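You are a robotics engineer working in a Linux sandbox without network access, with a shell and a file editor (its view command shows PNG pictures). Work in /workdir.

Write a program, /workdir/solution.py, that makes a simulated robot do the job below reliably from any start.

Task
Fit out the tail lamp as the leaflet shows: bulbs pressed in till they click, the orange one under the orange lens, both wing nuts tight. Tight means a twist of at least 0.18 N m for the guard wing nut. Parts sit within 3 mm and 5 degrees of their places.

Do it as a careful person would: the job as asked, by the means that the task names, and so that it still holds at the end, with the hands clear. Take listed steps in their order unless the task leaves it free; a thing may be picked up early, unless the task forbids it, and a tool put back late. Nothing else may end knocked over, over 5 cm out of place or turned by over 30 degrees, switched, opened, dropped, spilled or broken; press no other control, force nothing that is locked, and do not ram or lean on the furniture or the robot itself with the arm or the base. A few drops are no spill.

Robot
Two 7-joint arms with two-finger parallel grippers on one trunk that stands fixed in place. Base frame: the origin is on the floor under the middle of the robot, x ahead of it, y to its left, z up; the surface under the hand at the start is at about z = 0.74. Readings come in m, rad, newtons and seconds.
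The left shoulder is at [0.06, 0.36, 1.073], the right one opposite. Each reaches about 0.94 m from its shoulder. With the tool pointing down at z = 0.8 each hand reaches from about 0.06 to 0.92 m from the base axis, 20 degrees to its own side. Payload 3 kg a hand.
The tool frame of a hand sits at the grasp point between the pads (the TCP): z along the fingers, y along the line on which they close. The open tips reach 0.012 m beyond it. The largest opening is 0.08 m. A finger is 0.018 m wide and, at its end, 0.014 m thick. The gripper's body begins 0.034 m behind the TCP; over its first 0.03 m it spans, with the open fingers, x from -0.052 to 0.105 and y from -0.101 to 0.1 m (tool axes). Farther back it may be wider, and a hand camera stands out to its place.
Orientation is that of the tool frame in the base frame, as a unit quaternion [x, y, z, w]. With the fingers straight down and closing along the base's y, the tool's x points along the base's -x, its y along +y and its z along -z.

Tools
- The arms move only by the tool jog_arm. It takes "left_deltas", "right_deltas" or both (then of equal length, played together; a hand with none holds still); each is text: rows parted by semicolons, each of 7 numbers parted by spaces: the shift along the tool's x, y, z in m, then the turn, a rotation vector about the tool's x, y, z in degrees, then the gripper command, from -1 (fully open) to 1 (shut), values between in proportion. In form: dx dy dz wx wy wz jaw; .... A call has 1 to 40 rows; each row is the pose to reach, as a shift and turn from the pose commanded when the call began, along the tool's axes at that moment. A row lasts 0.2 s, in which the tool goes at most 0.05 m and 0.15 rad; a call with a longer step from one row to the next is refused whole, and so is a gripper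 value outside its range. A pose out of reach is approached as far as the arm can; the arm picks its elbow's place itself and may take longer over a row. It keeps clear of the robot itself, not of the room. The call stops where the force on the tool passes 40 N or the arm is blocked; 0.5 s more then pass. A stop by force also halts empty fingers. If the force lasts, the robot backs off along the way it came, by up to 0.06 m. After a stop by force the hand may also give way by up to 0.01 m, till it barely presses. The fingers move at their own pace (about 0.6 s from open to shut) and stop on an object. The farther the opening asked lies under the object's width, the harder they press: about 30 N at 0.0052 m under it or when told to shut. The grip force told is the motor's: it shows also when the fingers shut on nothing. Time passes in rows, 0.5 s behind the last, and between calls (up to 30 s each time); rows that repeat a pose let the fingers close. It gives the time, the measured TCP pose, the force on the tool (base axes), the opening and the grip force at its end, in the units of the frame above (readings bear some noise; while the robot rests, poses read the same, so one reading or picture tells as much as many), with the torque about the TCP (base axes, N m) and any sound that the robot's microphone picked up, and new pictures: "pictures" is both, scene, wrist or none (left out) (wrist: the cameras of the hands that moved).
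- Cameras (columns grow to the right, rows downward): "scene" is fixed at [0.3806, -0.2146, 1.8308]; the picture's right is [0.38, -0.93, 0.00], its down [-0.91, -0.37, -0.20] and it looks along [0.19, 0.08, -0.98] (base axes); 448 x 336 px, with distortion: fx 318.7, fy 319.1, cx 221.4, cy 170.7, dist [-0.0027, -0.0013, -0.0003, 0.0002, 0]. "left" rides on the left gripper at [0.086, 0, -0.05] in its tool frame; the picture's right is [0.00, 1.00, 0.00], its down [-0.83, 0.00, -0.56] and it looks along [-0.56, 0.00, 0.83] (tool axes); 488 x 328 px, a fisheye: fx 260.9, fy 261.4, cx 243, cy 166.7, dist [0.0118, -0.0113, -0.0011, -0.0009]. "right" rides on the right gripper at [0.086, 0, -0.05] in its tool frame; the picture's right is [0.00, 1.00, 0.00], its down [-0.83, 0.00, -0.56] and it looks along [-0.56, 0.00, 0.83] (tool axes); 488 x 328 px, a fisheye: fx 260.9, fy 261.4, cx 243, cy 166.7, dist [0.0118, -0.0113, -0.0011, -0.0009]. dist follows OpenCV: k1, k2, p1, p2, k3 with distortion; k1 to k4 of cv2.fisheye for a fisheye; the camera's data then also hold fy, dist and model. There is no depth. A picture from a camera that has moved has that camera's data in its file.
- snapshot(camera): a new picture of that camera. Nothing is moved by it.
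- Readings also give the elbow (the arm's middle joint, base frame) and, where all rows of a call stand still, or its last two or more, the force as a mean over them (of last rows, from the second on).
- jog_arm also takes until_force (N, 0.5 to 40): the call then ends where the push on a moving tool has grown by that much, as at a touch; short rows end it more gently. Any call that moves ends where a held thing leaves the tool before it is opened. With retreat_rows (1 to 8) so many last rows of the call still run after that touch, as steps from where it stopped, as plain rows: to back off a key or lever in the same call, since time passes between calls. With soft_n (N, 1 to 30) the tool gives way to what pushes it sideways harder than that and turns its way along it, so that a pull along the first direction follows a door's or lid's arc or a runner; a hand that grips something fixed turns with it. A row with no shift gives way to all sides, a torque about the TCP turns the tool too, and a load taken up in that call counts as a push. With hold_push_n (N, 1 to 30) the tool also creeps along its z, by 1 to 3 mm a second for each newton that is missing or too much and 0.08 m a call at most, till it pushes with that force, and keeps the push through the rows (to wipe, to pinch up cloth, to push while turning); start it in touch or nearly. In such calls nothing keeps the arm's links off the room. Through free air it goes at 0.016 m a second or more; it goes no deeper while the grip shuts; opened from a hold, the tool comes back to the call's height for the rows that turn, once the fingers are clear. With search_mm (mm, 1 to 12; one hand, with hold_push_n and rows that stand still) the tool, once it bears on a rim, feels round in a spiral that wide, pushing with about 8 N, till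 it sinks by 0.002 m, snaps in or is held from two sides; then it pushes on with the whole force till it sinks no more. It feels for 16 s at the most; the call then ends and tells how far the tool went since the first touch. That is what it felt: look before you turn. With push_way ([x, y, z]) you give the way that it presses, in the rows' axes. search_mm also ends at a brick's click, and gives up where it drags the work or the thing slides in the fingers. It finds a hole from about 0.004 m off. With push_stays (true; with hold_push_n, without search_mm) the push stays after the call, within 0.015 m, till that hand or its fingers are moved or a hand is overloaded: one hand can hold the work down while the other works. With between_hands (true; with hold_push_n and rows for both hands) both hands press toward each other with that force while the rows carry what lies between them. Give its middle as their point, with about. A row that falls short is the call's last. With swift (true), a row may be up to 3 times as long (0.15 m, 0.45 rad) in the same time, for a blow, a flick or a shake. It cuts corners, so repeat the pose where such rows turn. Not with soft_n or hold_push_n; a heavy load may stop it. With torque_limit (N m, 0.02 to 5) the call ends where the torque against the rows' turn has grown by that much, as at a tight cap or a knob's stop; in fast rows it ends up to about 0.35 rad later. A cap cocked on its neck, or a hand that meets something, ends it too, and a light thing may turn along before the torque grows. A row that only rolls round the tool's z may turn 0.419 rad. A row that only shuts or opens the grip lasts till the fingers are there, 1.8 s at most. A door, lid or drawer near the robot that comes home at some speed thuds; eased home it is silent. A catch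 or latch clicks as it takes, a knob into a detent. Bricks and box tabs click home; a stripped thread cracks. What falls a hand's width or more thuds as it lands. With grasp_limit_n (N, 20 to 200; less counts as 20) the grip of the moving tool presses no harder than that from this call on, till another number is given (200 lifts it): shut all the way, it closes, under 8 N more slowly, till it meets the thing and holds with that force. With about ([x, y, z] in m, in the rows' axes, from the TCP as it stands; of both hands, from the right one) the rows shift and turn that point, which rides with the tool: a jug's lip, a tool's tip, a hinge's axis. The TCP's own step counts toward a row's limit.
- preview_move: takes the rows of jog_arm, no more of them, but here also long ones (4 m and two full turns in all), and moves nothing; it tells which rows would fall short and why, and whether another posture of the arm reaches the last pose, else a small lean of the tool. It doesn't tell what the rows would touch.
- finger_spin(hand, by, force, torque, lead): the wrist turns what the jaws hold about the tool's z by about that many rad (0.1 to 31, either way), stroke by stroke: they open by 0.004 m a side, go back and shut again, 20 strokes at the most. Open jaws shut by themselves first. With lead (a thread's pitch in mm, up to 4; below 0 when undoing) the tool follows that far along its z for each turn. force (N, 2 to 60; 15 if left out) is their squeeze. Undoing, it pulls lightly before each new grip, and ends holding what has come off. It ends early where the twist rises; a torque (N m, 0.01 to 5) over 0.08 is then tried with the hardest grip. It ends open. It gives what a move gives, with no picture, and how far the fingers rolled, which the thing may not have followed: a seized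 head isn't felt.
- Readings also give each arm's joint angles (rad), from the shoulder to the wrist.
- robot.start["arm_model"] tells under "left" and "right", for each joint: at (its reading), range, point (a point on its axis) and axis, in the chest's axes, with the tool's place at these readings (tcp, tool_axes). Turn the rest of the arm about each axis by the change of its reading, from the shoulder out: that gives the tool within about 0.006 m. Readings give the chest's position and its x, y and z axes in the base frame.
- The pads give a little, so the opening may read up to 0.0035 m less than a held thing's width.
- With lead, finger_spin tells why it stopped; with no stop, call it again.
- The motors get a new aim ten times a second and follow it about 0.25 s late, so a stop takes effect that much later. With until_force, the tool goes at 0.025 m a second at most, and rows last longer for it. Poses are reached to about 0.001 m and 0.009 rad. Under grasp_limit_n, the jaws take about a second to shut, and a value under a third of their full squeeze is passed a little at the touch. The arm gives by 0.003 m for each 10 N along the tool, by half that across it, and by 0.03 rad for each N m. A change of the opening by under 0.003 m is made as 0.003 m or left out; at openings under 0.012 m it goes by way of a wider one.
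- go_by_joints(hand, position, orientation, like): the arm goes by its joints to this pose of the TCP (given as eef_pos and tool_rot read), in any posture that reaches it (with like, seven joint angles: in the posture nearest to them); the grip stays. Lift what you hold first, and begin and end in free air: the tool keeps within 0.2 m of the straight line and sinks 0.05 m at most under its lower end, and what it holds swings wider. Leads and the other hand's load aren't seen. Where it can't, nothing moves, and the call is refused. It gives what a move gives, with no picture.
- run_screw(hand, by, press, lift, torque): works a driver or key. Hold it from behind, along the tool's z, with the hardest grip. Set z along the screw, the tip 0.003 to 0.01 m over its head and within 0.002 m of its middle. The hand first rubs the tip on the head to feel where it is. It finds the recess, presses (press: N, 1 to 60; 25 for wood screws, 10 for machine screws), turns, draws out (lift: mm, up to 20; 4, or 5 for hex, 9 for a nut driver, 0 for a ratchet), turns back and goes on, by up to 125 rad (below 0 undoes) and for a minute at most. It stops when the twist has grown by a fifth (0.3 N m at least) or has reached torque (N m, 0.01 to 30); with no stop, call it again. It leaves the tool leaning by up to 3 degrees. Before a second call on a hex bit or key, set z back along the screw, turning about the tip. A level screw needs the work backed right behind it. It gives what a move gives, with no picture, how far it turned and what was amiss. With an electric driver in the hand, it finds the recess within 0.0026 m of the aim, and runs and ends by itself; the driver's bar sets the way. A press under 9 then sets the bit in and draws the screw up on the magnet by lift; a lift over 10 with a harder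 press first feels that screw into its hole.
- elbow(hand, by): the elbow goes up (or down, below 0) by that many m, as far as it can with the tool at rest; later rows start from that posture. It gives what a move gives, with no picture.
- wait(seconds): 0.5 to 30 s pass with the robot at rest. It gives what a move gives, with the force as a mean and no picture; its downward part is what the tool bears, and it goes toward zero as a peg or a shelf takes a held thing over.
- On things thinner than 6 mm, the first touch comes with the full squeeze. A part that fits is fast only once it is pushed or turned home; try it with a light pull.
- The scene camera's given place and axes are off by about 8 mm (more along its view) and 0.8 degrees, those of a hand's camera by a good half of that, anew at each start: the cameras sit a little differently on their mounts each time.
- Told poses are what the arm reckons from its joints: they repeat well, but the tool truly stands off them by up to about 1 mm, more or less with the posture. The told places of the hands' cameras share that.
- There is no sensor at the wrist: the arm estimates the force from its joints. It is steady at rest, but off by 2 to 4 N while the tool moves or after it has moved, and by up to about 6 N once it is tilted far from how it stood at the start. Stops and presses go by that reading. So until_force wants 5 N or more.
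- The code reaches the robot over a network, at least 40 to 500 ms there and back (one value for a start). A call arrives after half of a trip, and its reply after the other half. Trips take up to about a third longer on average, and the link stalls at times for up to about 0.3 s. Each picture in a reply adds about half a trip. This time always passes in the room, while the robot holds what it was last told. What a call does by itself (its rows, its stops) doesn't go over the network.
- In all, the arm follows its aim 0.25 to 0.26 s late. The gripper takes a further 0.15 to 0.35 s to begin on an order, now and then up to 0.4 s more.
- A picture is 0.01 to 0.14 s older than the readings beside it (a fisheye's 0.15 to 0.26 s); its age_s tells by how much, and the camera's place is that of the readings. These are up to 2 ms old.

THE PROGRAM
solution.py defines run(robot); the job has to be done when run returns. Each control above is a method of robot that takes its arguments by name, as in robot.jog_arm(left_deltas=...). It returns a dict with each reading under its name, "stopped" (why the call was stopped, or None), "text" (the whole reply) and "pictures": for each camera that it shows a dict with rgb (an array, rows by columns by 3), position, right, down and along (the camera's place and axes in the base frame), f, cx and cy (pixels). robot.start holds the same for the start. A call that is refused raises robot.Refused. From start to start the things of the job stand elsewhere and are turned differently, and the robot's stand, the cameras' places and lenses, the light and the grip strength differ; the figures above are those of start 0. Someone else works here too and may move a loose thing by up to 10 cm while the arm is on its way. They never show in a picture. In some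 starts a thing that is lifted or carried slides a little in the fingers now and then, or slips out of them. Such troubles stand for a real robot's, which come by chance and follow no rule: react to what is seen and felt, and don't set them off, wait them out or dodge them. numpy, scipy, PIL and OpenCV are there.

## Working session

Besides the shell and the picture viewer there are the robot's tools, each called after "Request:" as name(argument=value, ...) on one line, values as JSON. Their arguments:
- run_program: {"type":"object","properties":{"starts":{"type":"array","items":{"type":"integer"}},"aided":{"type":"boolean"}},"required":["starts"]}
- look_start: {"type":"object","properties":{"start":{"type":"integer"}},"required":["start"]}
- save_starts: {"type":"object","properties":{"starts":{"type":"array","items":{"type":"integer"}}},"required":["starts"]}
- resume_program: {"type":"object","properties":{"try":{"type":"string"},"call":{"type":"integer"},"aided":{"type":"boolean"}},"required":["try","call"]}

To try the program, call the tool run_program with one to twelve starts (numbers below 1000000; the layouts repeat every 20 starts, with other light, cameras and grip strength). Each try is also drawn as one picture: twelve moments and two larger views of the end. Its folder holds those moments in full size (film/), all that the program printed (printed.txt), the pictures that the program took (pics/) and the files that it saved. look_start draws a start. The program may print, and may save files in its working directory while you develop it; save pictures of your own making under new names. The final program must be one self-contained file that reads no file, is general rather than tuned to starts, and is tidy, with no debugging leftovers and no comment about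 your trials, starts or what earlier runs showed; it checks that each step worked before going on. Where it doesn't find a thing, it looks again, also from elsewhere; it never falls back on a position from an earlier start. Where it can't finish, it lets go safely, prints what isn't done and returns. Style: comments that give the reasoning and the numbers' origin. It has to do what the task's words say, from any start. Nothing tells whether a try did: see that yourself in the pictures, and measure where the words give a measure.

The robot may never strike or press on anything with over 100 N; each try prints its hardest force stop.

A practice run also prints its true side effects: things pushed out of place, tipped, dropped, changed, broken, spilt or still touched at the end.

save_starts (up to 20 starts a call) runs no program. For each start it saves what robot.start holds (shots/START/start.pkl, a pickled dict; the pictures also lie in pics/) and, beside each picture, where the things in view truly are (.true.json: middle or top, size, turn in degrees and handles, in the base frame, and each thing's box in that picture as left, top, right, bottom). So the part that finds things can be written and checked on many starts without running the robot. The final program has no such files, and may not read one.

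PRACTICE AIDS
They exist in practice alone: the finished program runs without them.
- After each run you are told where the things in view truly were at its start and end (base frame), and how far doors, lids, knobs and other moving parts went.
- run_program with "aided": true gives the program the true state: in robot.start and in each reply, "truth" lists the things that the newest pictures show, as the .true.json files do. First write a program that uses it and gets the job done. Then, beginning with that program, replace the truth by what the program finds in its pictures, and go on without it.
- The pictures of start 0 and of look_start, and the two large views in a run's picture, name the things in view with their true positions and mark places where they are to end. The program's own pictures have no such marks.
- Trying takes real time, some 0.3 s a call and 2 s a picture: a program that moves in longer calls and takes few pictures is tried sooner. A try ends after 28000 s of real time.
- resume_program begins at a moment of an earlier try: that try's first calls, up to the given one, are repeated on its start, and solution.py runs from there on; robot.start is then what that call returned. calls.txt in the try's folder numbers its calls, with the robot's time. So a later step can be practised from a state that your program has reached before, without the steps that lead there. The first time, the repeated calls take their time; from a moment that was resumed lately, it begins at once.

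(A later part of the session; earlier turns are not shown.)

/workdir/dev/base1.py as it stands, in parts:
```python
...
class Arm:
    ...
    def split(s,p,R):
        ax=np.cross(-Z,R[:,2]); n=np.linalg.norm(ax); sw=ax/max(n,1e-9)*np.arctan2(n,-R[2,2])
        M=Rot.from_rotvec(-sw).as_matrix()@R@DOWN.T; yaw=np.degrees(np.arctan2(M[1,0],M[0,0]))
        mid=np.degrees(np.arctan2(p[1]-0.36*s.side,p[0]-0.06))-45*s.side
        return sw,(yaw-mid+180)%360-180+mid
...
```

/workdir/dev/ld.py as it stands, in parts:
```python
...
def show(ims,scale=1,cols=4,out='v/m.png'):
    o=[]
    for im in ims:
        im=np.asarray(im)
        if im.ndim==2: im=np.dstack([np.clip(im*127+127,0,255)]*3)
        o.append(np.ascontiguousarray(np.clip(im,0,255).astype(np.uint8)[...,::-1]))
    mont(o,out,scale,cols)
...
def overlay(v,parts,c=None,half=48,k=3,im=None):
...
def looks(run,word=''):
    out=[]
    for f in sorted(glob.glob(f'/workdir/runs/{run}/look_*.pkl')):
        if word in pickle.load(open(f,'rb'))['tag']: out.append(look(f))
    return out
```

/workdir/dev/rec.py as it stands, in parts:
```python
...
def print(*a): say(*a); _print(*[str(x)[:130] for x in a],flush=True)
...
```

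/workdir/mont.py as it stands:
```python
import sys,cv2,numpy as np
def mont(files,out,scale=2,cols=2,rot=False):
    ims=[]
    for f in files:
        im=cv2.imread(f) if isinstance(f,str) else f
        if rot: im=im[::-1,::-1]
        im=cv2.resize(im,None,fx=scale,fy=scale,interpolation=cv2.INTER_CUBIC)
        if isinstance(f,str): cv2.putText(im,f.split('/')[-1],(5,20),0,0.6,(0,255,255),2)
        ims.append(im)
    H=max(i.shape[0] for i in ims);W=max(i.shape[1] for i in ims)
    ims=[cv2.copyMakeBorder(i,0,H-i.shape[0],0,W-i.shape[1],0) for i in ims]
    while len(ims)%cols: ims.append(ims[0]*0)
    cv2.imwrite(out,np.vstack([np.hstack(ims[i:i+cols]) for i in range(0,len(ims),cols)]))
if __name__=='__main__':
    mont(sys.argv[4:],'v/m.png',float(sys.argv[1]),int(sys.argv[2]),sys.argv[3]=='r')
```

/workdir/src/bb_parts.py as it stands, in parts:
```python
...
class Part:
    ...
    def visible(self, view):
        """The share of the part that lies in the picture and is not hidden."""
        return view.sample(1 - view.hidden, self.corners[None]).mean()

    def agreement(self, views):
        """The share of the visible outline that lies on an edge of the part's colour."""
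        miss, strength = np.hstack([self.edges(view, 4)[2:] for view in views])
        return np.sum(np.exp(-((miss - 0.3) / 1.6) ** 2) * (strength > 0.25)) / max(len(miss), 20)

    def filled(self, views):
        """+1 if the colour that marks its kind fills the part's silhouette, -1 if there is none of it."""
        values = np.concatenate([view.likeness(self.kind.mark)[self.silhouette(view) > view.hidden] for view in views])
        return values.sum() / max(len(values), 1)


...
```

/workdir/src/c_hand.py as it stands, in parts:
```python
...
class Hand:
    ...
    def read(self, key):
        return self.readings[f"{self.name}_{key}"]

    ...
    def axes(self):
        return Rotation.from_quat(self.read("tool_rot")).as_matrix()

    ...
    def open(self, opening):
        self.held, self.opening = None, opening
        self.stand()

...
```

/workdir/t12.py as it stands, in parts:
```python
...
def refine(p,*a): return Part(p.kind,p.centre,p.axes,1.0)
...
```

Request:
run_program(starts=[0,1,5,12,17,9], aided=true)

```text
start 0: the program ran to its end; ended at 1415 s after 844 calls; force stops 5, the hardest at 53 N; side effects: none; picture: runs/024_start0/film.png
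truly, at the start (base frame, m): lamp guard middle [0.82, -0.03, 0.771], turned -90.0 degrees; reflector bowl middle [0.64, -0.378, 0.763], turned 157.0 degrees; orange lens middle [0.703, -0.076, 0.767], turned -7.0 degrees; reflector bowl middle [0.543, -0.421, 0.761], turned -39.0 degrees; red lens middle [0.703, 0.155, 0.767], turned 168.0 degrees; reflector bowl middle [0.759, -0.262, 0.763], turned 90.0 degrees; red lens middle [0.715, -0.18, 0.767], turned -90.0 degrees; reflector bowl middle [0.764, -0.407, 0.763], turned 115.0 degrees; white lens middle [0.715, 0.02, 0.767], turned -90.0 degrees; orange bulb middle [0.624, 0.402, 0.75], turned 88.0 degrees; clear bulb middle [0.496, 0.086, 0.75], turned -85.0 degrees; clear bulb middle [0.557, 0.239, 0.762], turned -154.0 degrees; clear bulb middle [0.519, 0.232, 0.75], turned 114.0 degrees; guard wing nut middle [0.686, 0.269, 0.759], turned 113.0 degrees; guard wing nut middle [0.732, 0.249, 0.759], turned 8.0 degrees; tail lamp housing middle [0.599, -0.024, 0.782], turned -90.0 degrees
truly, at the end (base frame, m): lamp guard middle [0.603, -0.03, 0.814], turned -90.0 degrees; orange lens middle [0.604, 0.096, 0.801], turned 20.0 degrees; red lens middle [0.603, -0.072, 0.801], turned 146.0 degrees; red lens middle [0.603, 0.012, 0.801], turned -82.0 degrees; white lens middle [0.602, -0.155, 0.801], turned -90.0 degrees; guard wing nut middle [0.424, 0.166, 0.747], turned -53.0 degrees; guard wing nut middle [0.732, 0.249, 0.759], turned 8.0 degrees
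Trouble: the wing nut could not be brought to lie well.
Trouble: a move was refused: it found no way there; nothing moved.
Trouble: the wing nut could not be brought to lie well.
GAVE UP wing nut
END 844

start 1: the program ran to its end; ended at 1535 s after 968 calls; force stops 3, the hardest at 40 N; side effects: none; picture: runs/024_start1/film.png
truly, at the start (base frame, m): lamp guard middle [0.82, -0.08, 0.771], turned -90.0 degrees; reflector bowl middle [0.525, -0.333, 0.758], turned -89.0 degrees; orange lens middle [0.715, -0.13, 0.767], turned -90.0 degrees; reflector bowl middle [0.642, -0.485, 0.762], turned 27.0 degrees; red lens middle [0.734, 0.056, 0.767], turned 180.0 degrees; reflector bowl middle [0.667, -0.349, 0.763], turned -4.0 degrees; red lens middle [0.715, -0.23, 0.767], turned -90.0 degrees; reflector bowl middle [0.81, -0.333, 0.763], turned 92.0 degrees; white lens middle [0.715, -0.03, 0.767], turned -90.0 degrees; orange bulb middle [0.64, 0.259, 0.762], turned -99.0 degrees; clear bulb middle [0.497, 0.256, 0.75], turned -5.0 degrees; clear bulb middle [0.491, 0.144, 0.75], turned 15.0 degrees; clear bulb middle [0.561, 0.211, 0.762], turned 102.0 degrees; guard wing nut middle [0.701, 0.201, 0.759], turned 14.0 degrees; guard wing nut middle [0.812, 0.195, 0.759], turned -90.0 degrees; tail lamp housing middle [0.599, -0.074, 0.782], turned -90.0 degrees
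truly, at the end (base frame, m): lamp guard middle [0.602, -0.08, 0.814], turned -89.0 degrees; reflector bowl middle [0.525, -0.333, 0.758], turned -89.0 degrees; orange lens middle [0.601, 0.047, 0.801], turned -76.0 degrees; red lens middle [0.602, -0.038, 0.801], turned -177.0 degrees; red lens middle [0.603, -0.122, 0.801], turned -84.0 degrees; white lens middle [0.603, -0.206, 0.801], turned -100.0 degrees; guard wing nut middle [0.699, 0.201, 0.759], turned 14.0 degrees; guard wing nut middle [0.419, -0.08, 0.746], turned -94.0 degrees
Trouble: the right hand did not get where it was sent (out of reach).
Trouble: the bowl is no longer where it was seen.
Trouble: the bowl is no longer where it was seen.
Trouble: the bowl is no longer where it was seen.
GAVE UP bowl
Trouble: the wing nut could not be brought to lie well.
Trouble: the wing nut could not be brought to lie well.
Trouble: the wing nut could not be brought to lie well.
GAVE UP wing nut
END 968

start 5: the program ran to its end; ended at 1657 s after 957 calls; force stops 1, the hardest at 40 N; side effects: none; picture: runs/024_start5/film.png
truly, at the start (base frame, m): lamp guard middle [0.87, -0.03, 0.771], turned -90.0 degrees; reflector bowl middle [0.665, -0.279, 0.763], turned -7.0 degrees; orange lens middle [0.765, -0.08, 0.767], turned -90.0 degrees; reflector bowl middle [0.604, -0.364, 0.763], turned 26.0 degrees; red lens middle [0.758, 0.171, 0.767], turned -65.0 degrees; reflector bowl middle [0.817, -0.298, 0.763], turned 102.0 degrees; red lens middle [0.765, -0.18, 0.767], turned -90.0 degrees; reflector bowl middle [0.734, -0.411, 0.763], turned -139.0 degrees; white lens middle [0.765, 0.02, 0.767], turned -90.0 degrees; orange bulb middle [0.573, 0.225, 0.75], turned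 -79.0 degrees; clear bulb middle [0.639, 0.335, 0.762], turned -82.0 degrees; clear bulb middle [0.617, 0.266, 0.762], turned -151.0 degrees; clear bulb middle [0.714, 0.45, 0.75], turned 77.0 degrees; guard wing nut middle [0.841, 0.202, 0.759], turned -58.0 degrees; guard wing nut middle [0.895, 0.194, 0.759], turned -84.0 degrees; tail lamp housing middle [0.649, -0.024, 0.782], turned -90.0 degrees
truly, at the end (base frame, m): lamp guard middle [0.654, -0.03, 0.814], turned -90.0 degrees; orange lens middle [0.653, 0.096, 0.801], turned -86.0 degrees; red lens middle [0.654, -0.071, 0.801], turned -72.0 degrees; red lens middle [0.653, 0.012, 0.801], turned -80.0 degrees; white lens middle [0.653, -0.157, 0.801], turned -90.0 degrees; orange bulb middle [0.573, 0.225, 0.75], turned -79.0 degrees; guard wing nut middle [0.474, 0.008, 0.747], turned -80.0 degrees; guard wing nut middle [0.895, 0.196, 0.759], turned -84.0 degrees
Trouble: the right hand did not get where it was sent (out of reach).
Trouble: a move was refused: it found no way there; nothing moved.
Trouble: the orange bulb is no longer where it was seen.
GAVE UP orange bulb
Trouble: the wing nut could not be brought to lie well.
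Trouble: the wing nut could not be brought to lie well.
Trouble: the wing nut could not be brought to lie well.
GAVE UP wing nut
END 957

start 12: the program ran to its end; ended at 61 s after 35 calls; force stops 0; side effects: none; picture: runs/024_start12/film.png
truly, at the start (base frame, m): lamp guard middle [0.87, -0.08, 0.771], turned -90.0 degrees; reflector bowl middle [0.596, -0.338, 0.763], turned -64.0 degrees; orange lens middle [0.765, -0.13, 0.767], turned -90.0 degrees; reflector bowl middle [0.574, -0.478, 0.758], turned 138.0 degrees; red lens middle [0.765, 0.07, 0.767], turned -90.0 degrees; reflector bowl middle [0.801, -0.485, 0.762], turned 32.0 degrees; red lens middle [0.765, -0.23, 0.767], turned -90.0 degrees; reflector bowl middle [0.846, -0.34, 0.763], turned 60.0 degrees; white lens middle [0.765, -0.03, 0.767], turned -90.0 degrees; orange bulb middle [0.579, 0.315, 0.756], turned 153.0 degrees; clear bulb middle [0.561, 0.028, 0.75], turned -95.0 degrees; clear bulb middle [0.568, 0.269, 0.75], turned -31.0 degrees; clear bulb middle [0.586, 0.217, 0.757], turned -155.0 degrees; guard wing nut middle [0.738, 0.213, 0.759], turned -56.0 degrees; guard wing nut middle [0.872, 0.226, 0.759], turned 23.0 degrees; tail lamp housing middle [0.649, -0.074, 0.782], turned -90.0 degrees
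truly, at the end (base frame, m): lamp guard middle [0.87, -0.08, 0.771], turned -90.0 degrees; reflector bowl middle [0.596, -0.338, 0.763], turned -64.0 degrees; orange lens middle [0.765, -0.13, 0.767], turned -90.0 degrees; reflector bowl middle [0.574, -0.478, 0.758], turned 138.0 degrees; red lens middle [0.765, 0.07, 0.767], turned -90.0 degrees; reflector bowl middle [0.801, -0.485, 0.762], turned 32.0 degrees; red lens middle [0.765, -0.23, 0.767], turned -90.0 degrees; reflector bowl middle [0.846, -0.34, 0.763], turned 60.0 degrees; white lens middle [0.765, -0.03, 0.767], turned -90.0 degrees; orange bulb middle [0.579, 0.315, 0.756], turned 153.0 degrees; clear bulb middle [0.561, 0.028, 0.75], turned -95.0 degrees; clear bulb middle [0.568, 0.269, 0.75], turned -31.0 degrees; clear bulb middle [0.586, 0.217, 0.757], turned -155.0 degrees; guard wing nut middle [0.738, 0.213, 0.759], turned -56.0 degrees; guard wing nut middle [0.872, 0.226, 0.759], turned 23.0 degrees
Trouble: the left hand can't reach where it is needed.
Trouble: the left hand can't reach where it is needed.
Trouble: the left hand can't reach where it is needed.
CRASH Trouble("the left hand can't reach where it is needed") ['run', 'persist', 'find_lamp', 'look_at', 'travel']

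start 17: the program ran to its end; ended at 1596 s after 944 calls; force stops 6, the hardest at 40 N; side effects: none; picture: runs/024_start17/film.png
truly, at the start (base frame, m): lamp guard middle [0.87, -0.03, 0.771], turned -90.0 degrees; reflector bowl middle [0.561, -0.296, 0.751], turned 161.0 degrees; orange lens middle [0.765, -0.08, 0.767], turned -90.0 degrees; reflector bowl middle [0.699, -0.435, 0.762], turned -9.0 degrees; red lens middle [0.765, 0.12, 0.767], turned -90.0 degrees; reflector bowl middle [0.848, -0.333, 0.763], turned -71.0 degrees; red lens middle [0.765, -0.18, 0.767], turned -90.0 degrees; reflector bowl middle [0.734, -0.335, 0.763], turned -44.0 degrees; white lens middle [0.765, 0.02, 0.767], turned -90.0 degrees; orange bulb middle [0.63, 0.309, 0.762], turned -92.0 degrees; clear bulb middle [0.666, 0.272, 0.762], turned -45.0 degrees; clear bulb middle [0.536, 0.233, 0.75], turned -16.0 degrees; clear bulb middle [0.667, 0.316, 0.762], turned 163.0 degrees; guard wing nut middle [0.753, 0.273, 0.759], turned 16.0 degrees; guard wing nut middle [0.718, 0.37, 0.758], turned 158.0 degrees; tail lamp housing middle [0.649, -0.024, 0.782], turned -90.0 degrees
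truly, at the end (base frame, m): lamp guard middle [0.653, -0.03, 0.814], turned -90.0 degrees; orange lens middle [0.653, 0.096, 0.801], turned -77.0 degrees; red lens middle [0.653, -0.072, 0.801], turned -90.0 degrees; red lens middle [0.653, 0.012, 0.801], turned -90.0 degrees; white lens middle [0.653, -0.156, 0.801], turned -84.0 degrees; orange bulb middle [0.524, 0.29, 0.75], turned 50.0 degrees; clear bulb middle [0.667, 0.273, 0.762], turned -45.0 degrees; guard wing nut middle [0.753, 0.274, 0.759], turned 16.0 degrees; guard wing nut middle [0.472, 0.256, 0.746], turned -168.0 degrees
Trouble: a move was refused: it found no way there; nothing moved.
Trouble: a move was refused: it found no way there; nothing moved.
Trouble: a move was refused: it found no way there; nothing moved.
GAVE UP orange bulb
Trouble: the wing nut could not be brought to lie well.
Trouble: the wing nut could not be brought to lie well.
Trouble: the wing nut could not be brought to lie well.
GAVE UP wing nut
END 944

start 9: the program ran to its end; ended at 1194 s after 788 calls; force stops 2, the hardest at 40 N; side effects: none; picture: runs/024_start9/film.png
truly, at the start (base frame, m): lamp guard middle [0.82, -0.08, 0.771], turned -90.0 degrees; reflector bowl middle [0.595, -0.33, 0.763], turned -90.0 degrees; orange lens middle [0.715, -0.13, 0.767], turned -90.0 degrees; reflector bowl middle [0.51, -0.357, 0.751], turned 34.0 degrees; red lens middle [0.715, 0.07, 0.767], turned -90.0 degrees; reflector bowl middle [0.733, -0.325, 0.763], turned -62.0 degrees; red lens middle [0.715, -0.23, 0.767], turned -90.0 degrees; reflector bowl middle [0.659, -0.44, 0.763], turned 49.0 degrees; white lens middle [0.715, -0.03, 0.767], turned -90.0 degrees; orange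 bulb middle [0.631, 0.296, 0.762], turned -156.0 degrees; clear bulb middle [0.498, 0.159, 0.75], turned -143.0 degrees; clear bulb middle [0.621, 0.22, 0.762], turned 166.0 degrees; clear bulb middle [0.493, 0.208, 0.75], turned 169.0 degrees; guard wing nut middle [0.776, 0.328, 0.75], turned -68.0 degrees; guard wing nut middle [0.713, 0.273, 0.759], turned 134.0 degrees; tail lamp housing middle [0.599, -0.074, 0.782], turned -90.0 degrees
truly, at the end (base frame, m): lamp guard middle [0.603, -0.079, 0.814], turned -90.0 degrees; orange lens middle [0.603, 0.046, 0.801], turned -89.0 degrees; red lens middle [0.603, -0.121, 0.801], turned -90.0 degrees; red lens middle [0.603, -0.037, 0.801], turned -88.0 degrees; white lens middle [0.603, -0.206, 0.801], turned -100.0 degrees; guard wing nut middle [0.776, 0.328, 0.749], turned -66.0 degrees; guard wing nut middle [0.421, 0.241, 0.747], turned -33.0 degrees
Trouble: the clear bulb is no longer where it was seen.
Trouble: a move was refused: it found no way there; nothing moved.
Trouble: the wing nut could not be brought to lie well.
Trouble: a move was refused: it found no way there; nothing moved.
Trouble: a move was refused: it found no way there; nothing moved.
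GAVE UP wing nut
END 788
```

```bash
cd /workdir && for s in 0; do cut -c1-230 runs/024_start$s/log.txt | sed -n '/== start_nut/,$p' | head -70; done
```

```text
[  778 1231] == start_nut  call 478
[  788 1240]   inspect left ['wing nut at [0.7315 0.2501 0.7589] tilt 90 m0.90 roll 19 | err [-0.5  1.1 -0.1] true tilt 90 yaw 8.0', 'wing nut at [0.6856 0.2702 0.7589] tilt 90 m0.88 roll -18 | err [-0.4  1.2 -0.1] true tilt 90 ya
[  788 1241]   pick left wing nut call 484 tcp [0.6862 0.2707 0.765 ] lean 0 open 32 w 20 cost 12.5 feel 3
[  798 1262]     shut left 0.0116 25.1 z 0.7642 F [-0.9, 0.6, 4.6]
[  799 1267]   lay_down left wing nut lean 18 call 490
[  807 1278]     lowered left over 0.4 xy err [0.5 0.3] at [0.4751 0.2896 0.7561]
[  818 1290]   inspect left ['wing nut at [0.4736 0.3005 0.7469] tilt 90 m0.85 roll 19 | err [-0.4  1.5 -0.1] true tilt 90 yaw 98.0']
[  818 1291]   pick left wing nut call 502 tcp [0.4736 0.3005 0.753 ] lean 0 open 28 w 20 cost 11.0 feel 3
[  826 1299]    stopped: stopped in row 11 (left hand): the force on the tool passed its limit at 53 N (the readings are from after the stop); the commanded pose is now the me call 506
[  830 1301]     shut left 0.0176 24.9 z 0.7521 F [-0.2, 0.9, 0.1]
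[  832 1304]   lay_down left wing nut lean 19 call 508
[  837 1314]     lowered left over 0.4 xy err [-0.5 -0.1] at [0.4237 0.2124 0.7543]
[  849 1326]   inspect left ['wing nut at [0.424  0.2132 0.7469] tilt 90 m0.86 roll -17 | err [ 0.   1.2 -0.1] true tilt 90 yaw 79.0']
[  849 1327]   pick left wing nut call 517 tcp [0.424  0.2132 0.753 ] lean 0 open 28 w 20 cost 11.0 feel 3
[  864 1340]     shut left 0.0172 24.1 z 0.7525 F [2.1, 1.5, -0.9]
[  865 1342]   lay_down left wing nut lean 17 call 525
[  871 1354]     lowered left over 0.1 xy err [0.5 0.5] at [0.4244 0.2096 0.7541]
[  881 1365]   inspect left ['wing nut at [0.4274 0.2139 0.7462] tilt 116 m0.86 roll -1 | err [-0.6  0.9  0.2] true tilt 120 yaw 123.0']
[  881 1366]   pick left wing nut call 535 tcp [0.4292 0.215  0.753 ] lean 0 open 42 w 31 cost 10.0 feel 2
[  897 1377]     shut left 0.0308 23.3 z 0.7522 F [0.5, 0.2, 0.8]
[  898 1379]   lay_down left wing nut lean 26 call 543
[  910 1392]     lowered left over 0.1 xy err [-0.5  0.2] at [0.4231 0.2099 0.7552]
[  921 1404]   inspect left ['wing nut at [0.4195 0.212  0.747 ] tilt 90 m0.84 roll -20 | err [-0.5  1.  -0. ] true tilt 90 yaw 163.0']
[  921 1405]   pick left wing nut call 558 tcp [0.4195 0.212  0.753 ] lean 0 open 28 w 20 cost 11.0 feel 3
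[  936 1416]     shut left 0.0172 25.6 z 0.7521 F [0.1, 0.8, 0.4]
[  937 1418]   lay_down left wing nut lean 20 call 568
[  942 1427]     lowered left over 0.8 xy err [-0.1 -0.3] at [0.4238 0.2094 0.7544]
[  952 1437]   inspect left ['wing nut at [0.4232 0.2079 0.7469] tilt 90 m0.86 roll 19 | err [ 0.2  0.9 -0.1] true tilt 90 yaw 104.0']
[  952 1438]   pick left wing nut call 577 tcp [0.4232 0.2079 0.753 ] lean 0 open 28 w 20 cost 11.0 feel 3
[  964 1448]     shut left 0.0172 25.2 z 0.7524 F [0.2, 0.6, 0.7]
[  966 1450]   lay_down left wing nut lean 19 call 583
[  972 1463]     lowered left over -0.0 xy err [-1.2  0.4] at [0.4237 0.2134 0.7542]
[  984 1475]   inspect left ['wing nut at [0.4226 0.2085 0.7469] tilt 90 m0.89 roll 19 | err [ 0.6  0.5 -0.1] true tilt 90 yaw 83.0']
[  984 1476]   pick left wing nut call 593 tcp [0.4226 0.2085 0.753 ] lean 0 open 28 w 20 cost 11.0 feel 3
[  997 1486]     shut left 0.0176 24.1 z 0.7525 F [1.3, 0.8, -0.2]
[  998 1488]   lay_down left wing nut lean 19 call 599
[ 1003 1498]     lowered left over 0.2 xy err [ 0.2 -0.4] at [0.4237 0.2133 0.7543]
[ 1015 1509]   inspect left ['wing nut at [0.4237 0.2136 0.7469] tilt 90 m0.86 roll -18 | err [-0.3  1.6 -0.1] true tilt 90 yaw 83.0']
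[ 1015 1511]   pick left wing nut call 608 tcp [0.4237 0.2136 0.753 ] lean 0 open 28 w 20 cost 11.0 feel 3
[ 1028 1521]     shut left 0.0172 25.6 z 0.7522 F [-0.6, 0.9, -0.7]
[ 1029 1523]   lay_down left wing nut lean 18 call 614
[ 1036 1534]     lowered left over 0.2 xy err [-0.3  0.2] at [0.4237 0.21   0.7542]
[ 1038 1536] Trouble: the wing nut could not be brought to lie well.
[ 1038 1536] RECOVER call 620
[ 1061 1558] survey missing [] call 639
[ 1061 1558] == start_nut  call 639
[ 1070 1568]   inspect left ['wing nut at [0.4219 0.2136 0.7469] tilt 90 m0.78 roll -14 | err [-0.1  0.6 -0.1] true tilt 90 yaw 105.0']
[ 1070 1570]   pick left wing nut call 644 tcp [0.4219 0.2136 0.753 ] lean 0 open 28 w 20 cost 11.0 feel 3
[ 1081 1578]     shut left 0.0172 24.8 z 0.7524 F [1.6, 2.0, -0.5]
[ 1082 1580]   lay_down left wing nut lean 14 call 650
[ 1090 1594]     lowered left over 0.2 xy err [-0.2  0. ] at [0.4238 0.2098 0.7538]
[ 1101 1605]   inspect left ['wing nut at [0.4215 0.213  0.7469] tilt 90 m0.82 roll -15 | err [-0.5  1.  -0.1] true tilt 90 yaw 106.0']
[ 1101 1606]   pick left wing nut call 663 tcp [0.4215 0.213  0.753 ] lean 0 open 28 w 20 cost 11.0 feel 3
[ 1109 1614]    stopped: stopped in row 11 (left hand): the force on the tool passed its limit at 40 N (the readings are from after the stop); the commanded pose is now the me call 668
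[ 1114 1616]     shut left 0.0172 24.8 z 0.7524 F [0.5, 0.0, 0.4]
[ 1115 1618]   lay_down left wing nut lean 15 call 670
[ 1119 1626]     lowered left over 0.5 xy err [-0.1 -0.1] at [0.4237 0.2103 0.7539]
[ 1130 1639]   inspect left ['wing nut at [0.4272 0.2119 0.7461] tilt 118 m0.88 roll -1 | err [0.2 0.9 0.1] true tilt 120 yaw 112.0']
[ 1130 1640]   pick left wing nut call 679 tcp [0.4291 0.2127 0.753 ] lean 0 open 42 w 31 cost 10.0 feel 2
[ 1139 1647]     shut left 0.0308 23.3 z 0.7523 F [1.9, 1.7, 0.7]
[ 1141 1649]   lay_down left wing nut lean 28 call 685
[ 1142 1651] Trouble: a move was refused: it found no way there; nothing moved.
[ 1142 1651] RECOVER call 687
[ 1143 1652]   lay_down left wing nut lean False call 688
[ 1149 1659]     lowered left over -0.0 xy err [-0.1 -0.3] at [0.4245 0.2094 0.7523]
[ 1169 1681] survey missing [] call 708
[ 1169 1681] == start_nut  call 708
[ 1179 1690]   inspect left ['wing nut at [0.4226 0.2104 0.7461] tilt 117 m0.85 roll -0 | err [-0.4  0.4  0.1] true tilt 120 yaw 32.0']
[ 1179 1692]   pick left wing nut call 713 tcp [0.4237 0.2087 0.753 ] lean 0 open 42 w 31 cost 10.0 feel 2
[ 1188 1702]    stopped: stopped in row 11 (left hand): the force on the tool passed its limit at 40 N (the readings are from after the stop); the commanded pose is now the me call 721
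```

```bash
cd /workdir && for s in 0 1 5 17 9; do echo "--- $s"; grep -B3 -A1 "Trouble" runs/024_start$s/log.txt | grep -v "wing nut" | cut -c1-200 | head -24; done
```

```text
--- 0
[ 1028 1521]     shut left 0.0172 25.6 z 0.7522 F [-0.6, 0.9, -0.7]
[ 1036 1534]     lowered left over 0.2 xy err [-0.3  0.2] at [0.4237 0.21   0.7542]
[ 1038 1536] RECOVER call 620
--
[ 1139 1647]     shut left 0.0308 23.3 z 0.7523 F [1.9, 1.7, 0.7]
[ 1142 1651] Trouble: a move was refused: it found no way there; nothing moved.
[ 1142 1651] RECOVER call 687
--
[ 1367 1892]     lowered left over 0.5 xy err [ 0.1 -0.7] at [0.4248 0.1694 0.7544]
--- 1
[  246  319]     lowered right over -8.0 xy err [-0.3  0.5] at [0.6034 0.046  0.8131]
[  246  347]    heard snap call 147
[  251  347]     pressed [0.6033 0.0475 0.7993] F [-9.5, -7.2, 26.6]
[  255  358] Trouble: the right hand did not get where it was sent (out of reach).
[  255  358] RECOVER call 149
--
[  448  639] == set_in bowl call 279
[  455  647]   inspect right ['bowl at [ 0.5252 -0.3327  0.7582] tilt 15 m0.71 | err [0.2 0.3 0.2] true tilt 15 yaw -89.0']
[  455  647]   pick right bowl call 285 tcp [ 0.5213 -0.3326  0.7727] lean 13 open 70 w 57 cost 2.0 feel 0
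[  468  657] Trouble: the bowl is no longer where it was seen.
[  468  657] RECOVER call 292
--
[  488  680] == set_in bowl call 309
[  497  688]   inspect right ['bowl at [ 0.525  -0.333   0.7582] tilt 15 m0.67 | err [-0.   0.   0.2] true tilt 15 yaw -89.0']
[  497  688]   pick right bowl call 314 tcp [ 0.5211 -0.3332  0.7726] lean 14 open 70 w 57 cost 2.0 feel 0
[  503  694] Trouble: the bowl is no longer where it was seen.
[  503  694] RECOVER call 317
--
[  526  718] == set_in bowl call 334
[  537  728]   inspect right ['bowl at [ 0.5249 -0.3329  0.7583] tilt 15 m0.75 | err [-0.1  0.1  0.3] true tilt 15 yaw -89.0']
[  537  728]   pick right bowl call 339 tcp [ 0.5209 -0.333   0.7728] lean 14 open 70 w 57 cost 2.0 feel 0
[  542  733] Trouble: the bowl is no longer where it was seen.
[  542  733] GAVE UP bowl
--
--- 5
[  125  137]     lowered right over -7.7 xy err [0.1 0. ] at [0.6535 0.0133 0.8131]
[  125  169]    heard snap call 72
[  130  169]     pressed [0.6534 0.0137 0.8025] F [-12.1, -7.8, 30.0]
[  134  180] Trouble: the right hand did not get where it was sent (out of reach).
[  134  180] RECOVER call 74
--
[  196  239]   inspect left ['clear bulb at [0.5257 0.2901 0.75  ] tilt 90 m0.88 | err [-0.3  0.1 -0. ] true tilt 90 yaw -3.0']
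[  196  239]   pick left clear bulb call 114 tcp [0.5253 0.2842 0.756 ] lean 0 open 28 w 19 cost 0.0 feel 0
[  205  246]     shut left 0.0192 27.2 z 0.7559 F [-0.4, -1.3, 0.3]
[  207  249] Trouble: a move was refused: it found no way there; nothing moved.
[  207  249] RECOVER call 121
--
[  422  566] == fit_bulb  call 242
[  431  576]   inspect left ['orange bulb at [0.5724 0.2247 0.75  ] tilt 90 m0.79 | err [-0.6 -0.3 -0. ] true tilt 90 yaw -79.0']
[  431  577]   pick left orange bulb call 247 tcp [0.5702 0.2213 0.7627] lean 12 open 26 w 18 cost 5.5 feel 3
[  436  581] Trouble: the orange bulb is no longer where it was seen.
[  436  581] GAVE UP orange bulb
--
[ 1044 1504]     lowered left over 0.2 xy err [ 0.1 -0.2] at [ 0.4734 -0.0291  0.7543]
[ 1054 1514] RECOVER call 631
--
[ 1327 1827]     lowered left over 0.2 xy err [-0.2  0.2] at [ 0.4745 -0.0281  0.7543]
[ 1343 1840] RECOVER call 783
--
--- 17
[   67   70]   inspect left ['clear bulb at [0.5365 0.2335 0.75  ] tilt 90 m0.92 | err [ 0.5  0.5 -0. ] true tilt 90 yaw -16.0']
[   67   70]   pick left clear bulb call 43 tcp [0.5348 0.2278 0.756 ] lean 0 open 28 w 19 cost 0.0 feel 0
[   78   78]     shut left 0.0191 24.5 z 0.7560 F [-0.1, 2.4, 1.0]
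[   79   81] Trouble: a move was refused: it found no way there; nothing moved.
[   79   81] RECOVER call 50
--
[  222  275]   inspect left ['clear bulb at [0.5287 0.2905 0.75  ] tilt 90 m0.93 | err [ 0.7  0.5 -0. ] true tilt 90 yaw 1.0']
[  222  275]   pick left clear bulb call 135 tcp [0.5287 0.2845 0.756 ] lean 0 open 28 w 19 cost 0.0 feel 0
[  233  283]     shut left 0.0191 23.8 z 0.7556 F [-0.1, 2.1, 1.4]
[  234  285] Trouble: a move was refused: it found no way there; nothing moved.
[  234  285] RECOVER call 142
--
[  375  492]   inspect left ['orange bulb at [0.5198 0.2909 0.75  ] tilt 90 m0.79 | err [-0.2 -0.1 -0. ] true tilt 90 yaw 170.0']
[  375  492]   pick left orange bulb call 222 tcp [0.5187 0.285  0.756 ] lean 0 open 28 w 19 cost 0.0 feel 0
[  384  501]     shut left 0.0191 25.0 z 0.7557 F [-0.1, 1.7, 0.5]
[  385  503] Trouble: a move was refused: it found no way there; nothing moved.
[  385  503] GAVE UP orange bulb
--
[  996 1445]     lowered left over 0.1 xy err [-0.4 -0.2] at [0.4753 0.2512 0.7567]
[ 1023 1470] RECOVER call 629
--
[ 1284 1768]     lowered left over 0.4 xy err [-0.3 -0.7] at [0.4752 0.2498 0.7539]
[ 1295 1779] RECOVER call 773
--
--- 9
[  185  297] == fit_bulb  call 114
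[  194  305]   inspect left ['clear bulb at [0.4982 0.16   0.75  ] tilt 90 m0.87 | err [ 0.2  1.  -0. ] true tilt 90 yaw -143.0']
[  194  306]   pick left clear bulb call 120 tcp [0.4964 0.1624 0.756 ] lean 0 open 28 w 19 cost 0.0 feel 0
[  198  310] Trouble: the clear bulb is no longer where it was seen.
[  198  310] RECOVER call 123
--
[  228  339]   inspect left ['clear bulb at [0.4764 0.2281 0.75  ] tilt 90 m0.87 | err [ 0.4  1.1 -0. ] true tilt 90 yaw -43.0']
[  228  340]   pick left clear bulb call 147 tcp [0.4722 0.2238 0.756 ] lean 0 open 28 w 19 cost 0.0 feel 0
[  238  349]     shut left 0.0192 22.3 z 0.7561 F [-0.1, -0.5, 1.3]
[  240  351] Trouble: a move was refused: it found no way there; nothing moved.
[  240  351] RECOVER call 154
--
[  993 1603]     shut left 0.0179 4.0 z 0.7514 F [-0.2, -2.2, 1.6]
[ 1003 1623]     lowered left over 0.3 xy err [-0.4  0.1] at [0.4252 0.2414 0.7543]
[ 1006 1626] RECOVER call 669
--
[ 1105 1741]     shut left 0.031 24.1 z 0.7516 F [0.5, -0.7, 5.4]
[ 1117 1756]     lowered left over 0.3 xy err [-0.1 -0. ] at [0.4233 0.242  0.756 ]
[ 1125 1763] Trouble: a move was refused: it found no way there; nothing moved.
[ 1125 1763] RECOVER call 738
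--
[ 1162 1801]     shut left 0.0173 25.8 z 0.7517 F [0.1, -1.5, 0.6]
[ 1167 1812]     lowered left over -0.0 xy err [-0.  0.] at [0.4243 0.241  0.7541]
[ 1172 1817] Trouble: a move was refused: it found no way there; nothing moved.
```

```bash
cd /workdir && for p in "5 121" "17 50" "17 142" "9 154" "0 687" "9 738"; do set -- $p; echo "--- $1 $2"; awk -v c=$2 '$1>=c-2 && $1<=c+1' runs/024_start$1/joints.txt | cut -c1-150; grep -E "^ *$2[ .:]" runs/024_start$1/calls.txt | cut -c1-420; done; grep -c go_by_joints runs/024_start*/calls.txt; grep -h "go_by_joints" runs/024_start17/calls.txt | head -2 | cut -c1-400
```

```text
--- 5 121
119 205 l 1 [0.525 0.284 0.756] j [  9.  27.   0. 140.   1.  13.  95.] el [0.27 0.32 1.32] []
120 207 l 3 [0.526 0.283 0.786] j [ 10.  22.  -0. 141.   1.  17.  95.] el [0.25 0.33 1.34] []
122 208 l 3 [0.525 0.283 0.816] j [ 10.  17.  -1. 142.   1.  21.  95.] el [0.23 0.33 1.35] []
121 208.1 s jog_arm
--- 17 50
48 78 l 1 [0.534 0.228 0.756] j [ 16.  28.  -1. 136.   2.  15.  87.] el [0.27 0.3  1.31] []
49 79 l 3 [0.534 0.227 0.786] j [ 17.  23.  -1. 138.   2.  19.  88.] el [0.25 0.3  1.33] []
51 81 l 3 [0.533 0.227 0.816] j [ 17.  19.  -1. 139.   2.  23.  88.] el [0.23 0.31 1.35] []
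50 80.6 s jog_arm
--- 17 142
140 233 l 1 [0.528 0.284 0.756] j [  9.  27.  -0. 140.   1.  14.  99.] el [0.27 0.33 1.32] []
141 234 l 3 [0.528 0.284 0.786] j [ 10.  22.  -0. 141.   1.  17.  99.] el [0.25 0.33 1.34] []
143 236 l 3 [0.527 0.285 0.816] j [ 10.  17.  -1. 142.   1.  21.  99.] el [0.23 0.33 1.35] []
142 240.9 s go_by_joints
--- 9 154
152 238 l 1 [0.471 0.222 0.756] j [ 19.  24.  -0. 147.   2.   9.  63.] el [0.25 0.29 1.33] []
153 240 l 3 [0.471 0.221 0.786] j [ 20.  18.  -1. 149.   2.  13.  63.] el [0.23 0.3  1.35] []
155 241 l 3 [0.472 0.222 0.816] j [ 20.  13.  -1. 150.   1.  18.  63.] el [0.2  0.31 1.36] []
154 240.8 s jog_arm
--- 0 687
685 1141 l 3 [0.428 0.212 0.782] j [ 23.  16.  -0. 155.   0.  10.  43.] el [0.21 0.3  1.36] []
686 1142 l 2 [0.428 0.212 0.79 ] j [ 23.  14.  -1. 155.   0.  11.  43.] el [0.21 0.3  1.36] []
688 1143 l 3 [0.428 0.212 0.821] j [ 23.   8.  -1. 156.   0.  16.  43.] el [0.18 0.31 1.38] []
687 1143.4 s jog_arm
--- 9 738
736 1119 l 4 [0.431 0.255 0.792] j [  11.   15.   -0.  149.   48.   34. -156.] el [0.22 0.33 1.36] []
737 1125 l 99 [0.419 0.33  1.   ] j [  5. -28.   0. 158.   0.  50.   5.] el [-0.01  0.37  1.39] []
739 1126 l 2 [0.419 0.329 1.   ] j [  5. -28.   0. 158.   0.  50.   5.] el [-0.01  0.37  1.39] []
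738 1128.5 s go_by_joints
runs/024_start0/calls.txt:232
runs/024_start1/calls.txt:273
runs/024_start12/calls.txt:20
runs/024_start17/calls.txt:269
runs/024_start5/calls.txt:274
runs/024_start9/calls.txt:215
1 1.7 s go_by_joints
2 4.0 s go_by_joints
```

```bash
cd /workdir && cat > t14.py <<'EOF'
exec(open('dev/ld.py').read())
ims=[]
for run in sys.argv[1:]:
  for e in looks(run,'pick'):
    h=e['h']; v=e['view']; b=e['bench']
    part=min(b.loose,key=lambda p:np.linalg.norm(p.centre-(h.tcp+0.05*h.axes[:,2])))
    again=refine(part,[v],(0.01,0.01,0.001,3,3,20))
    d=np.linalg.norm(again.centre-part.centre)*1000
    if again.match<0.45 or d>2.5:
        print(run,e['file'][-8:-4],part.kind.name,'m %.2f d %.1f'%(again.match,d),'agree %.2f fill %.2f vis %.2f'%(part.agreement([v]),part.filled([v]),part.visible(v)))
        ims.append(overlay(v,[part],part.centre,half=90,k=2))
show(ims[:8],cols=4)
EOF
python3 t14.py 024_start0 024_start1 024_start5 024_start9 024_start17
```

```text
024_start0 0317 bowl m 0.87 d 2.6 agree 0.61 fill 0.94 vis 1.00
024_start0 0540 wing nut m 0.82 d 2.9 agree 0.68 fill 0.71 vis 1.00
024_start1 0292 bowl m 0.74 d 4.1 agree 0.34 fill 1.00 vis 1.00
024_start1 0317 bowl m 0.74 d 4.2 agree 0.50 fill 1.00 vis 1.00
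024_start1 0342 bowl m 0.75 d 4.5 agree 0.42 fill 1.00 vis 1.00
024_start1 0827 wing nut m 0.83 d 2.7 agree 0.77 fill 0.81 vis 1.00
024_start1 0852 wing nut m 0.78 d 3.4 agree 0.59 fill 0.80 vis 1.00
024_start5 0100 clear bulb m 0.93 d 3.3 agree 0.82 fill 0.90 vis 1.00
024_start5 0117 clear bulb m 0.80 d 2.7 agree 0.52 fill 0.64 vis 1.00
024_start5 0155 clear bulb m 0.90 d 3.4 agree 0.69 fill 0.85 vis 1.00
024_start5 0250 orange bulb m 0.94 d 3.8 agree 0.72 fill -0.04 vis 1.00
024_start5 0468 guard m 0.77 d 3.5 agree 0.38 fill 0.65 vis 0.44
024_start5 0568 wing nut m 0.87 d 2.5 agree 0.70 fill 0.79 vis 1.00
024_start5 0927 wing nut m 0.83 d 3.2 agree 0.56 fill 0.80 vis 1.00
024_start9 0123 clear bulb m 0.02 d 1.6 agree 0.02 fill -1.00 vis 1.00
024_start9 0150 clear bulb m 0.93 d 2.5 agree 0.65 fill 0.66 vis 1.00
024_start9 0186 clear bulb m 0.90 d 3.4 agree 0.74 fill 0.84 vis 1.00
024_start9 0243 clear bulb m 0.86 d 2.5 agree 0.54 fill 0.40 vis 1.00
024_start17 0079 clear bulb m 0.92 d 2.7 agree 0.84 fill 0.85 vis 1.00
024_start17 0173 clear bulb m 0.97 d 2.7 agree 0.82 fill 0.89 vis 1.00
024_start17 0457 guard m 0.75 d 3.2 agree 0.33 fill 0.73 vis 0.44
```

```bash
cd /workdir && cat > t14.py <<'EOF'
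exec(open('dev/ld.py').read())
for run in sys.argv[1:]:
  J={int(l.split()[0]):l for l in open(f'runs/{run}/joints.txt')}
  for e in looks(run,'pick')[:16]:
    h=e['h']; v=e['view']; b=e['bench']; n=int(e['file'][-8:-4])
    part=min(b.loose,key=lambda p:np.linalg.norm(p.centre-(h.tcp+0.05*h.axes[:,2])))
    again=refine(part,[v],(0.01,0.01,0.001,3,3,20))
    t=min(e['truth'],key=lambda t:np.linalg.norm(part.centre-t['centre']))
    print(n,h.name[0],part.kind.name[:6],'m %.2f'%again.match,'d(tool)',((again.centre-part.centre)@h.axes*1000).round(1),'vs true',((again.centre-t['centre'])@h.axes*1000).round(1),'prev rows',J[n-1].split()[3],'age',e['pic'].get('age_s'), 'cam-told',((e['pic']['position']-h.bias-h.tcp)@h.axes*1000).round(1))
EOF
python3 t14.py 024_start1 024_start5
```

```text
48 l clear  m 0.95 d(tool) [ 1.2 -0.  -0.9] vs true [ 0.9  0.  -0.9] prev rows 2 age 0.184 cam-told [ 86.1   0.6 -49.2]
83 l clear  m 0.96 d(tool) [ 0.6  0.1 -0.9] vs true [ 0.7  0.2 -0.9] prev rows 99 age 0.191 cam-told [ 85.4   0.4 -49.1]
120 l orange m 0.81 d(tool) [ 0.7  0.1 -0.1] vs true [ 0.3 -0.1 -0.1] prev rows 2 age 0.191 cam-told [ 85.9   0.8 -49. ]
175 l clear  m 0.91 d(tool) [ 0.5 -0.2 -0.7] vs true [ 0.3 -0.7 -0.7] prev rows 2 age 0.201 cam-told [ 85.2   0.2 -48.9]
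209 r bowl m 0.86 d(tool) [ 0.9 -0.1 -0.6] vs true [ 0.9 -0.5 -0.6] prev rows 99 age 0.202 cam-told [ 86.4  -0.1 -50.2]
234 r bowl m 0.87 d(tool) [ 1.1 -0.2 -0.9] vs true [ 1.2 -1.4 -1.2] prev rows 2 age 0.175 cam-told [ 86.1  -0.5 -50.5]
261 r bowl m 0.84 d(tool) [ 0.8  0.1 -1.8] vs true [ 0.8 -0.6 -1.8] prev rows 2 age 0.182 cam-told [ 86.1  -0.4 -50.8]
292 r bowl m 0.74 d(tool) [ 2.7  0.3 -3. ] vs true [ 2.6 -0.1 -3.2] prev rows 2 age 0.184 cam-told [ 86.1  -0.4 -50.3]
317 r bowl m 0.74 d(tool) [ 2.7  0.1 -3.2] vs true [ 2.7  0.  -3.4] prev rows 99 age 0.204 cam-told [ 86.2  -0.  -50.5]
342 r bowl m 0.75 d(tool) [ 3.2  0.2 -3.1] vs true [ 3.   0.1 -3.4] prev rows 99 age 0.192 cam-told [ 86.6  -0.  -50.4]
370 l red le m 0.79 d(tool) [-0.4 -0.2 -0.2] vs true [ 0.4  0.  -0.7] prev rows 2 age 0.183 cam-told [ 86.7   0.4 -49.2]
398 r red le m 0.77 d(tool) [-0.2 -0.1  0.2] vs true [-0.8 -0.6 -0.3] prev rows 2 age 0.193 cam-told [ 85.8  -0.1 -50.5]
421 l white  m 0.83 d(tool) [ 0.6 -0.6 -1.6] vs true [ 0.3  0.3 -2.1] prev rows 99 age 0.204 cam-told [ 86.4   1.1 -49.3]
448 r orange m 0.71 d(tool) [ 0.6 -0.2 -0.7] vs true [ 0.2 -0.8 -1.2] prev rows 2 age 0.181 cam-told [ 86.   -0.3 -50.6]
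474 r guard m 0.83 d(tool) [-0.5  1.1 -1.2] vs true [-0.1 -0.5 -1. ] prev rows 2 age 0.193 cam-told [ 86.5  -0.3 -50.2]
497 l guard m 0.89 d(tool) [ 0.4  0.1 -1. ] vs true [-0.4 -0.3 -1. ] prev rows 2 age 0.19 cam-told [ 86.9   0.6 -48.8]
46 l clear  m 0.94 d(tool) [ 1.6  0.3 -1.3] vs true [ 1.1  0.6 -1.3] prev rows 99 age 0.203 cam-told [ 85.8  -0.3 -49.4]
100 l clear  m 0.93 d(tool) [ 2.3  0.1 -2.4] vs true [ 2.6 -0.1 -2.4] prev rows 2 age 0.184 cam-told [ 85.7  -0.7 -49.3]
117 l clear  m 0.80 d(tool) [ 2.2 -0.8 -1.4] vs true [ 2.1 -0.5 -1.4] prev rows 99 age 0.197 cam-told [ 86.8  -0.5 -49.2]
155 l clear  m 0.90 d(tool) [ 2.7 -0.2 -2. ] vs true [ 2.4 -0.1 -2. ] prev rows 2 age 0.211 cam-told [ 85.6   0.4 -49.3]
196 l clear  m 0.94 d(tool) [ 1.6 -0.2 -1.2] vs true [ 1.3 -0.5 -1.2] prev rows 2 age 0.197 cam-told [ 85.7   0.4 -49.3]
213 l clear  m 0.94 d(tool) [ 2.  -0.3 -1.5] vs true [ 2.1 -0.7 -1.5] prev rows 2 age 0.185 cam-told [ 85.7  -0.7 -49.1]
250 l orange m 0.94 d(tool) [ 2.8  0.1 -2.5] vs true [ 2.6 -0.5 -2.6] prev rows 99 age 0.18 cam-told [ 85.6   0.  -49.4]
276 r bowl m 0.89 d(tool) [ 0.6  0.8 -0.6] vs true [ 0.4  0.2 -0.6] prev rows 99 age 0.205 cam-told [ 86.7   0.4 -50.3]
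298 r bowl m 0.88 d(tool) [ 0.5  0.1 -0.4] vs true [ 0.3 -0.2 -0.4] prev rows 99 age 0.205 cam-told [ 86.6  -0.2 -50.1]
324 r bowl m 0.91 d(tool) [ 0.8 -0.4 -0.6] vs true [ 0.3 -0.2 -0.6] prev rows 99 age 0.204 cam-told [ 86.5  -0.3 -50.6]
349 r bowl m 0.90 d(tool) [ 0.7  0.  -1.1] vs true [ 0.5 -0.2 -1.1] prev rows 2 age 0.226 cam-told [ 86.7  -0.2 -50.6]
371 r red le m 0.70 d(tool) [-0.4  0.6  0.6] vs true [-1.2 -0.2  0.1] prev rows 99 age 0.201 cam-told [ 86.4   0.  -50.4]
395 l red le m 0.85 d(tool) [0.1 0.2 0.4] vs true [ 0.5  0.4 -0.1] prev rows 2 age 0.208 cam-told [ 85.5  -0.2 -49.4]
420 l white  m 0.83 d(tool) [ 0.8 -0.1 -1.1] vs true [ 0.9  0.8 -1.6] prev rows 99 age 0.202 cam-told [ 85.4  -0.4 -49.4]
446 r orange m 0.75 d(tool) [ 0.6  0.3 -0.8] vs true [ 0.1 -0.5 -1.3] prev rows 2 age 0.226 cam-told [ 86.4  -0.2 -50.2]
468 r guard m 0.77 d(tool) [ 1.4  0.8 -3.1] vs true [ 0.  -1.6 -1.4] prev rows 99 age 0.212 cam-told [ 86.9  -0.7 -50.9]
```

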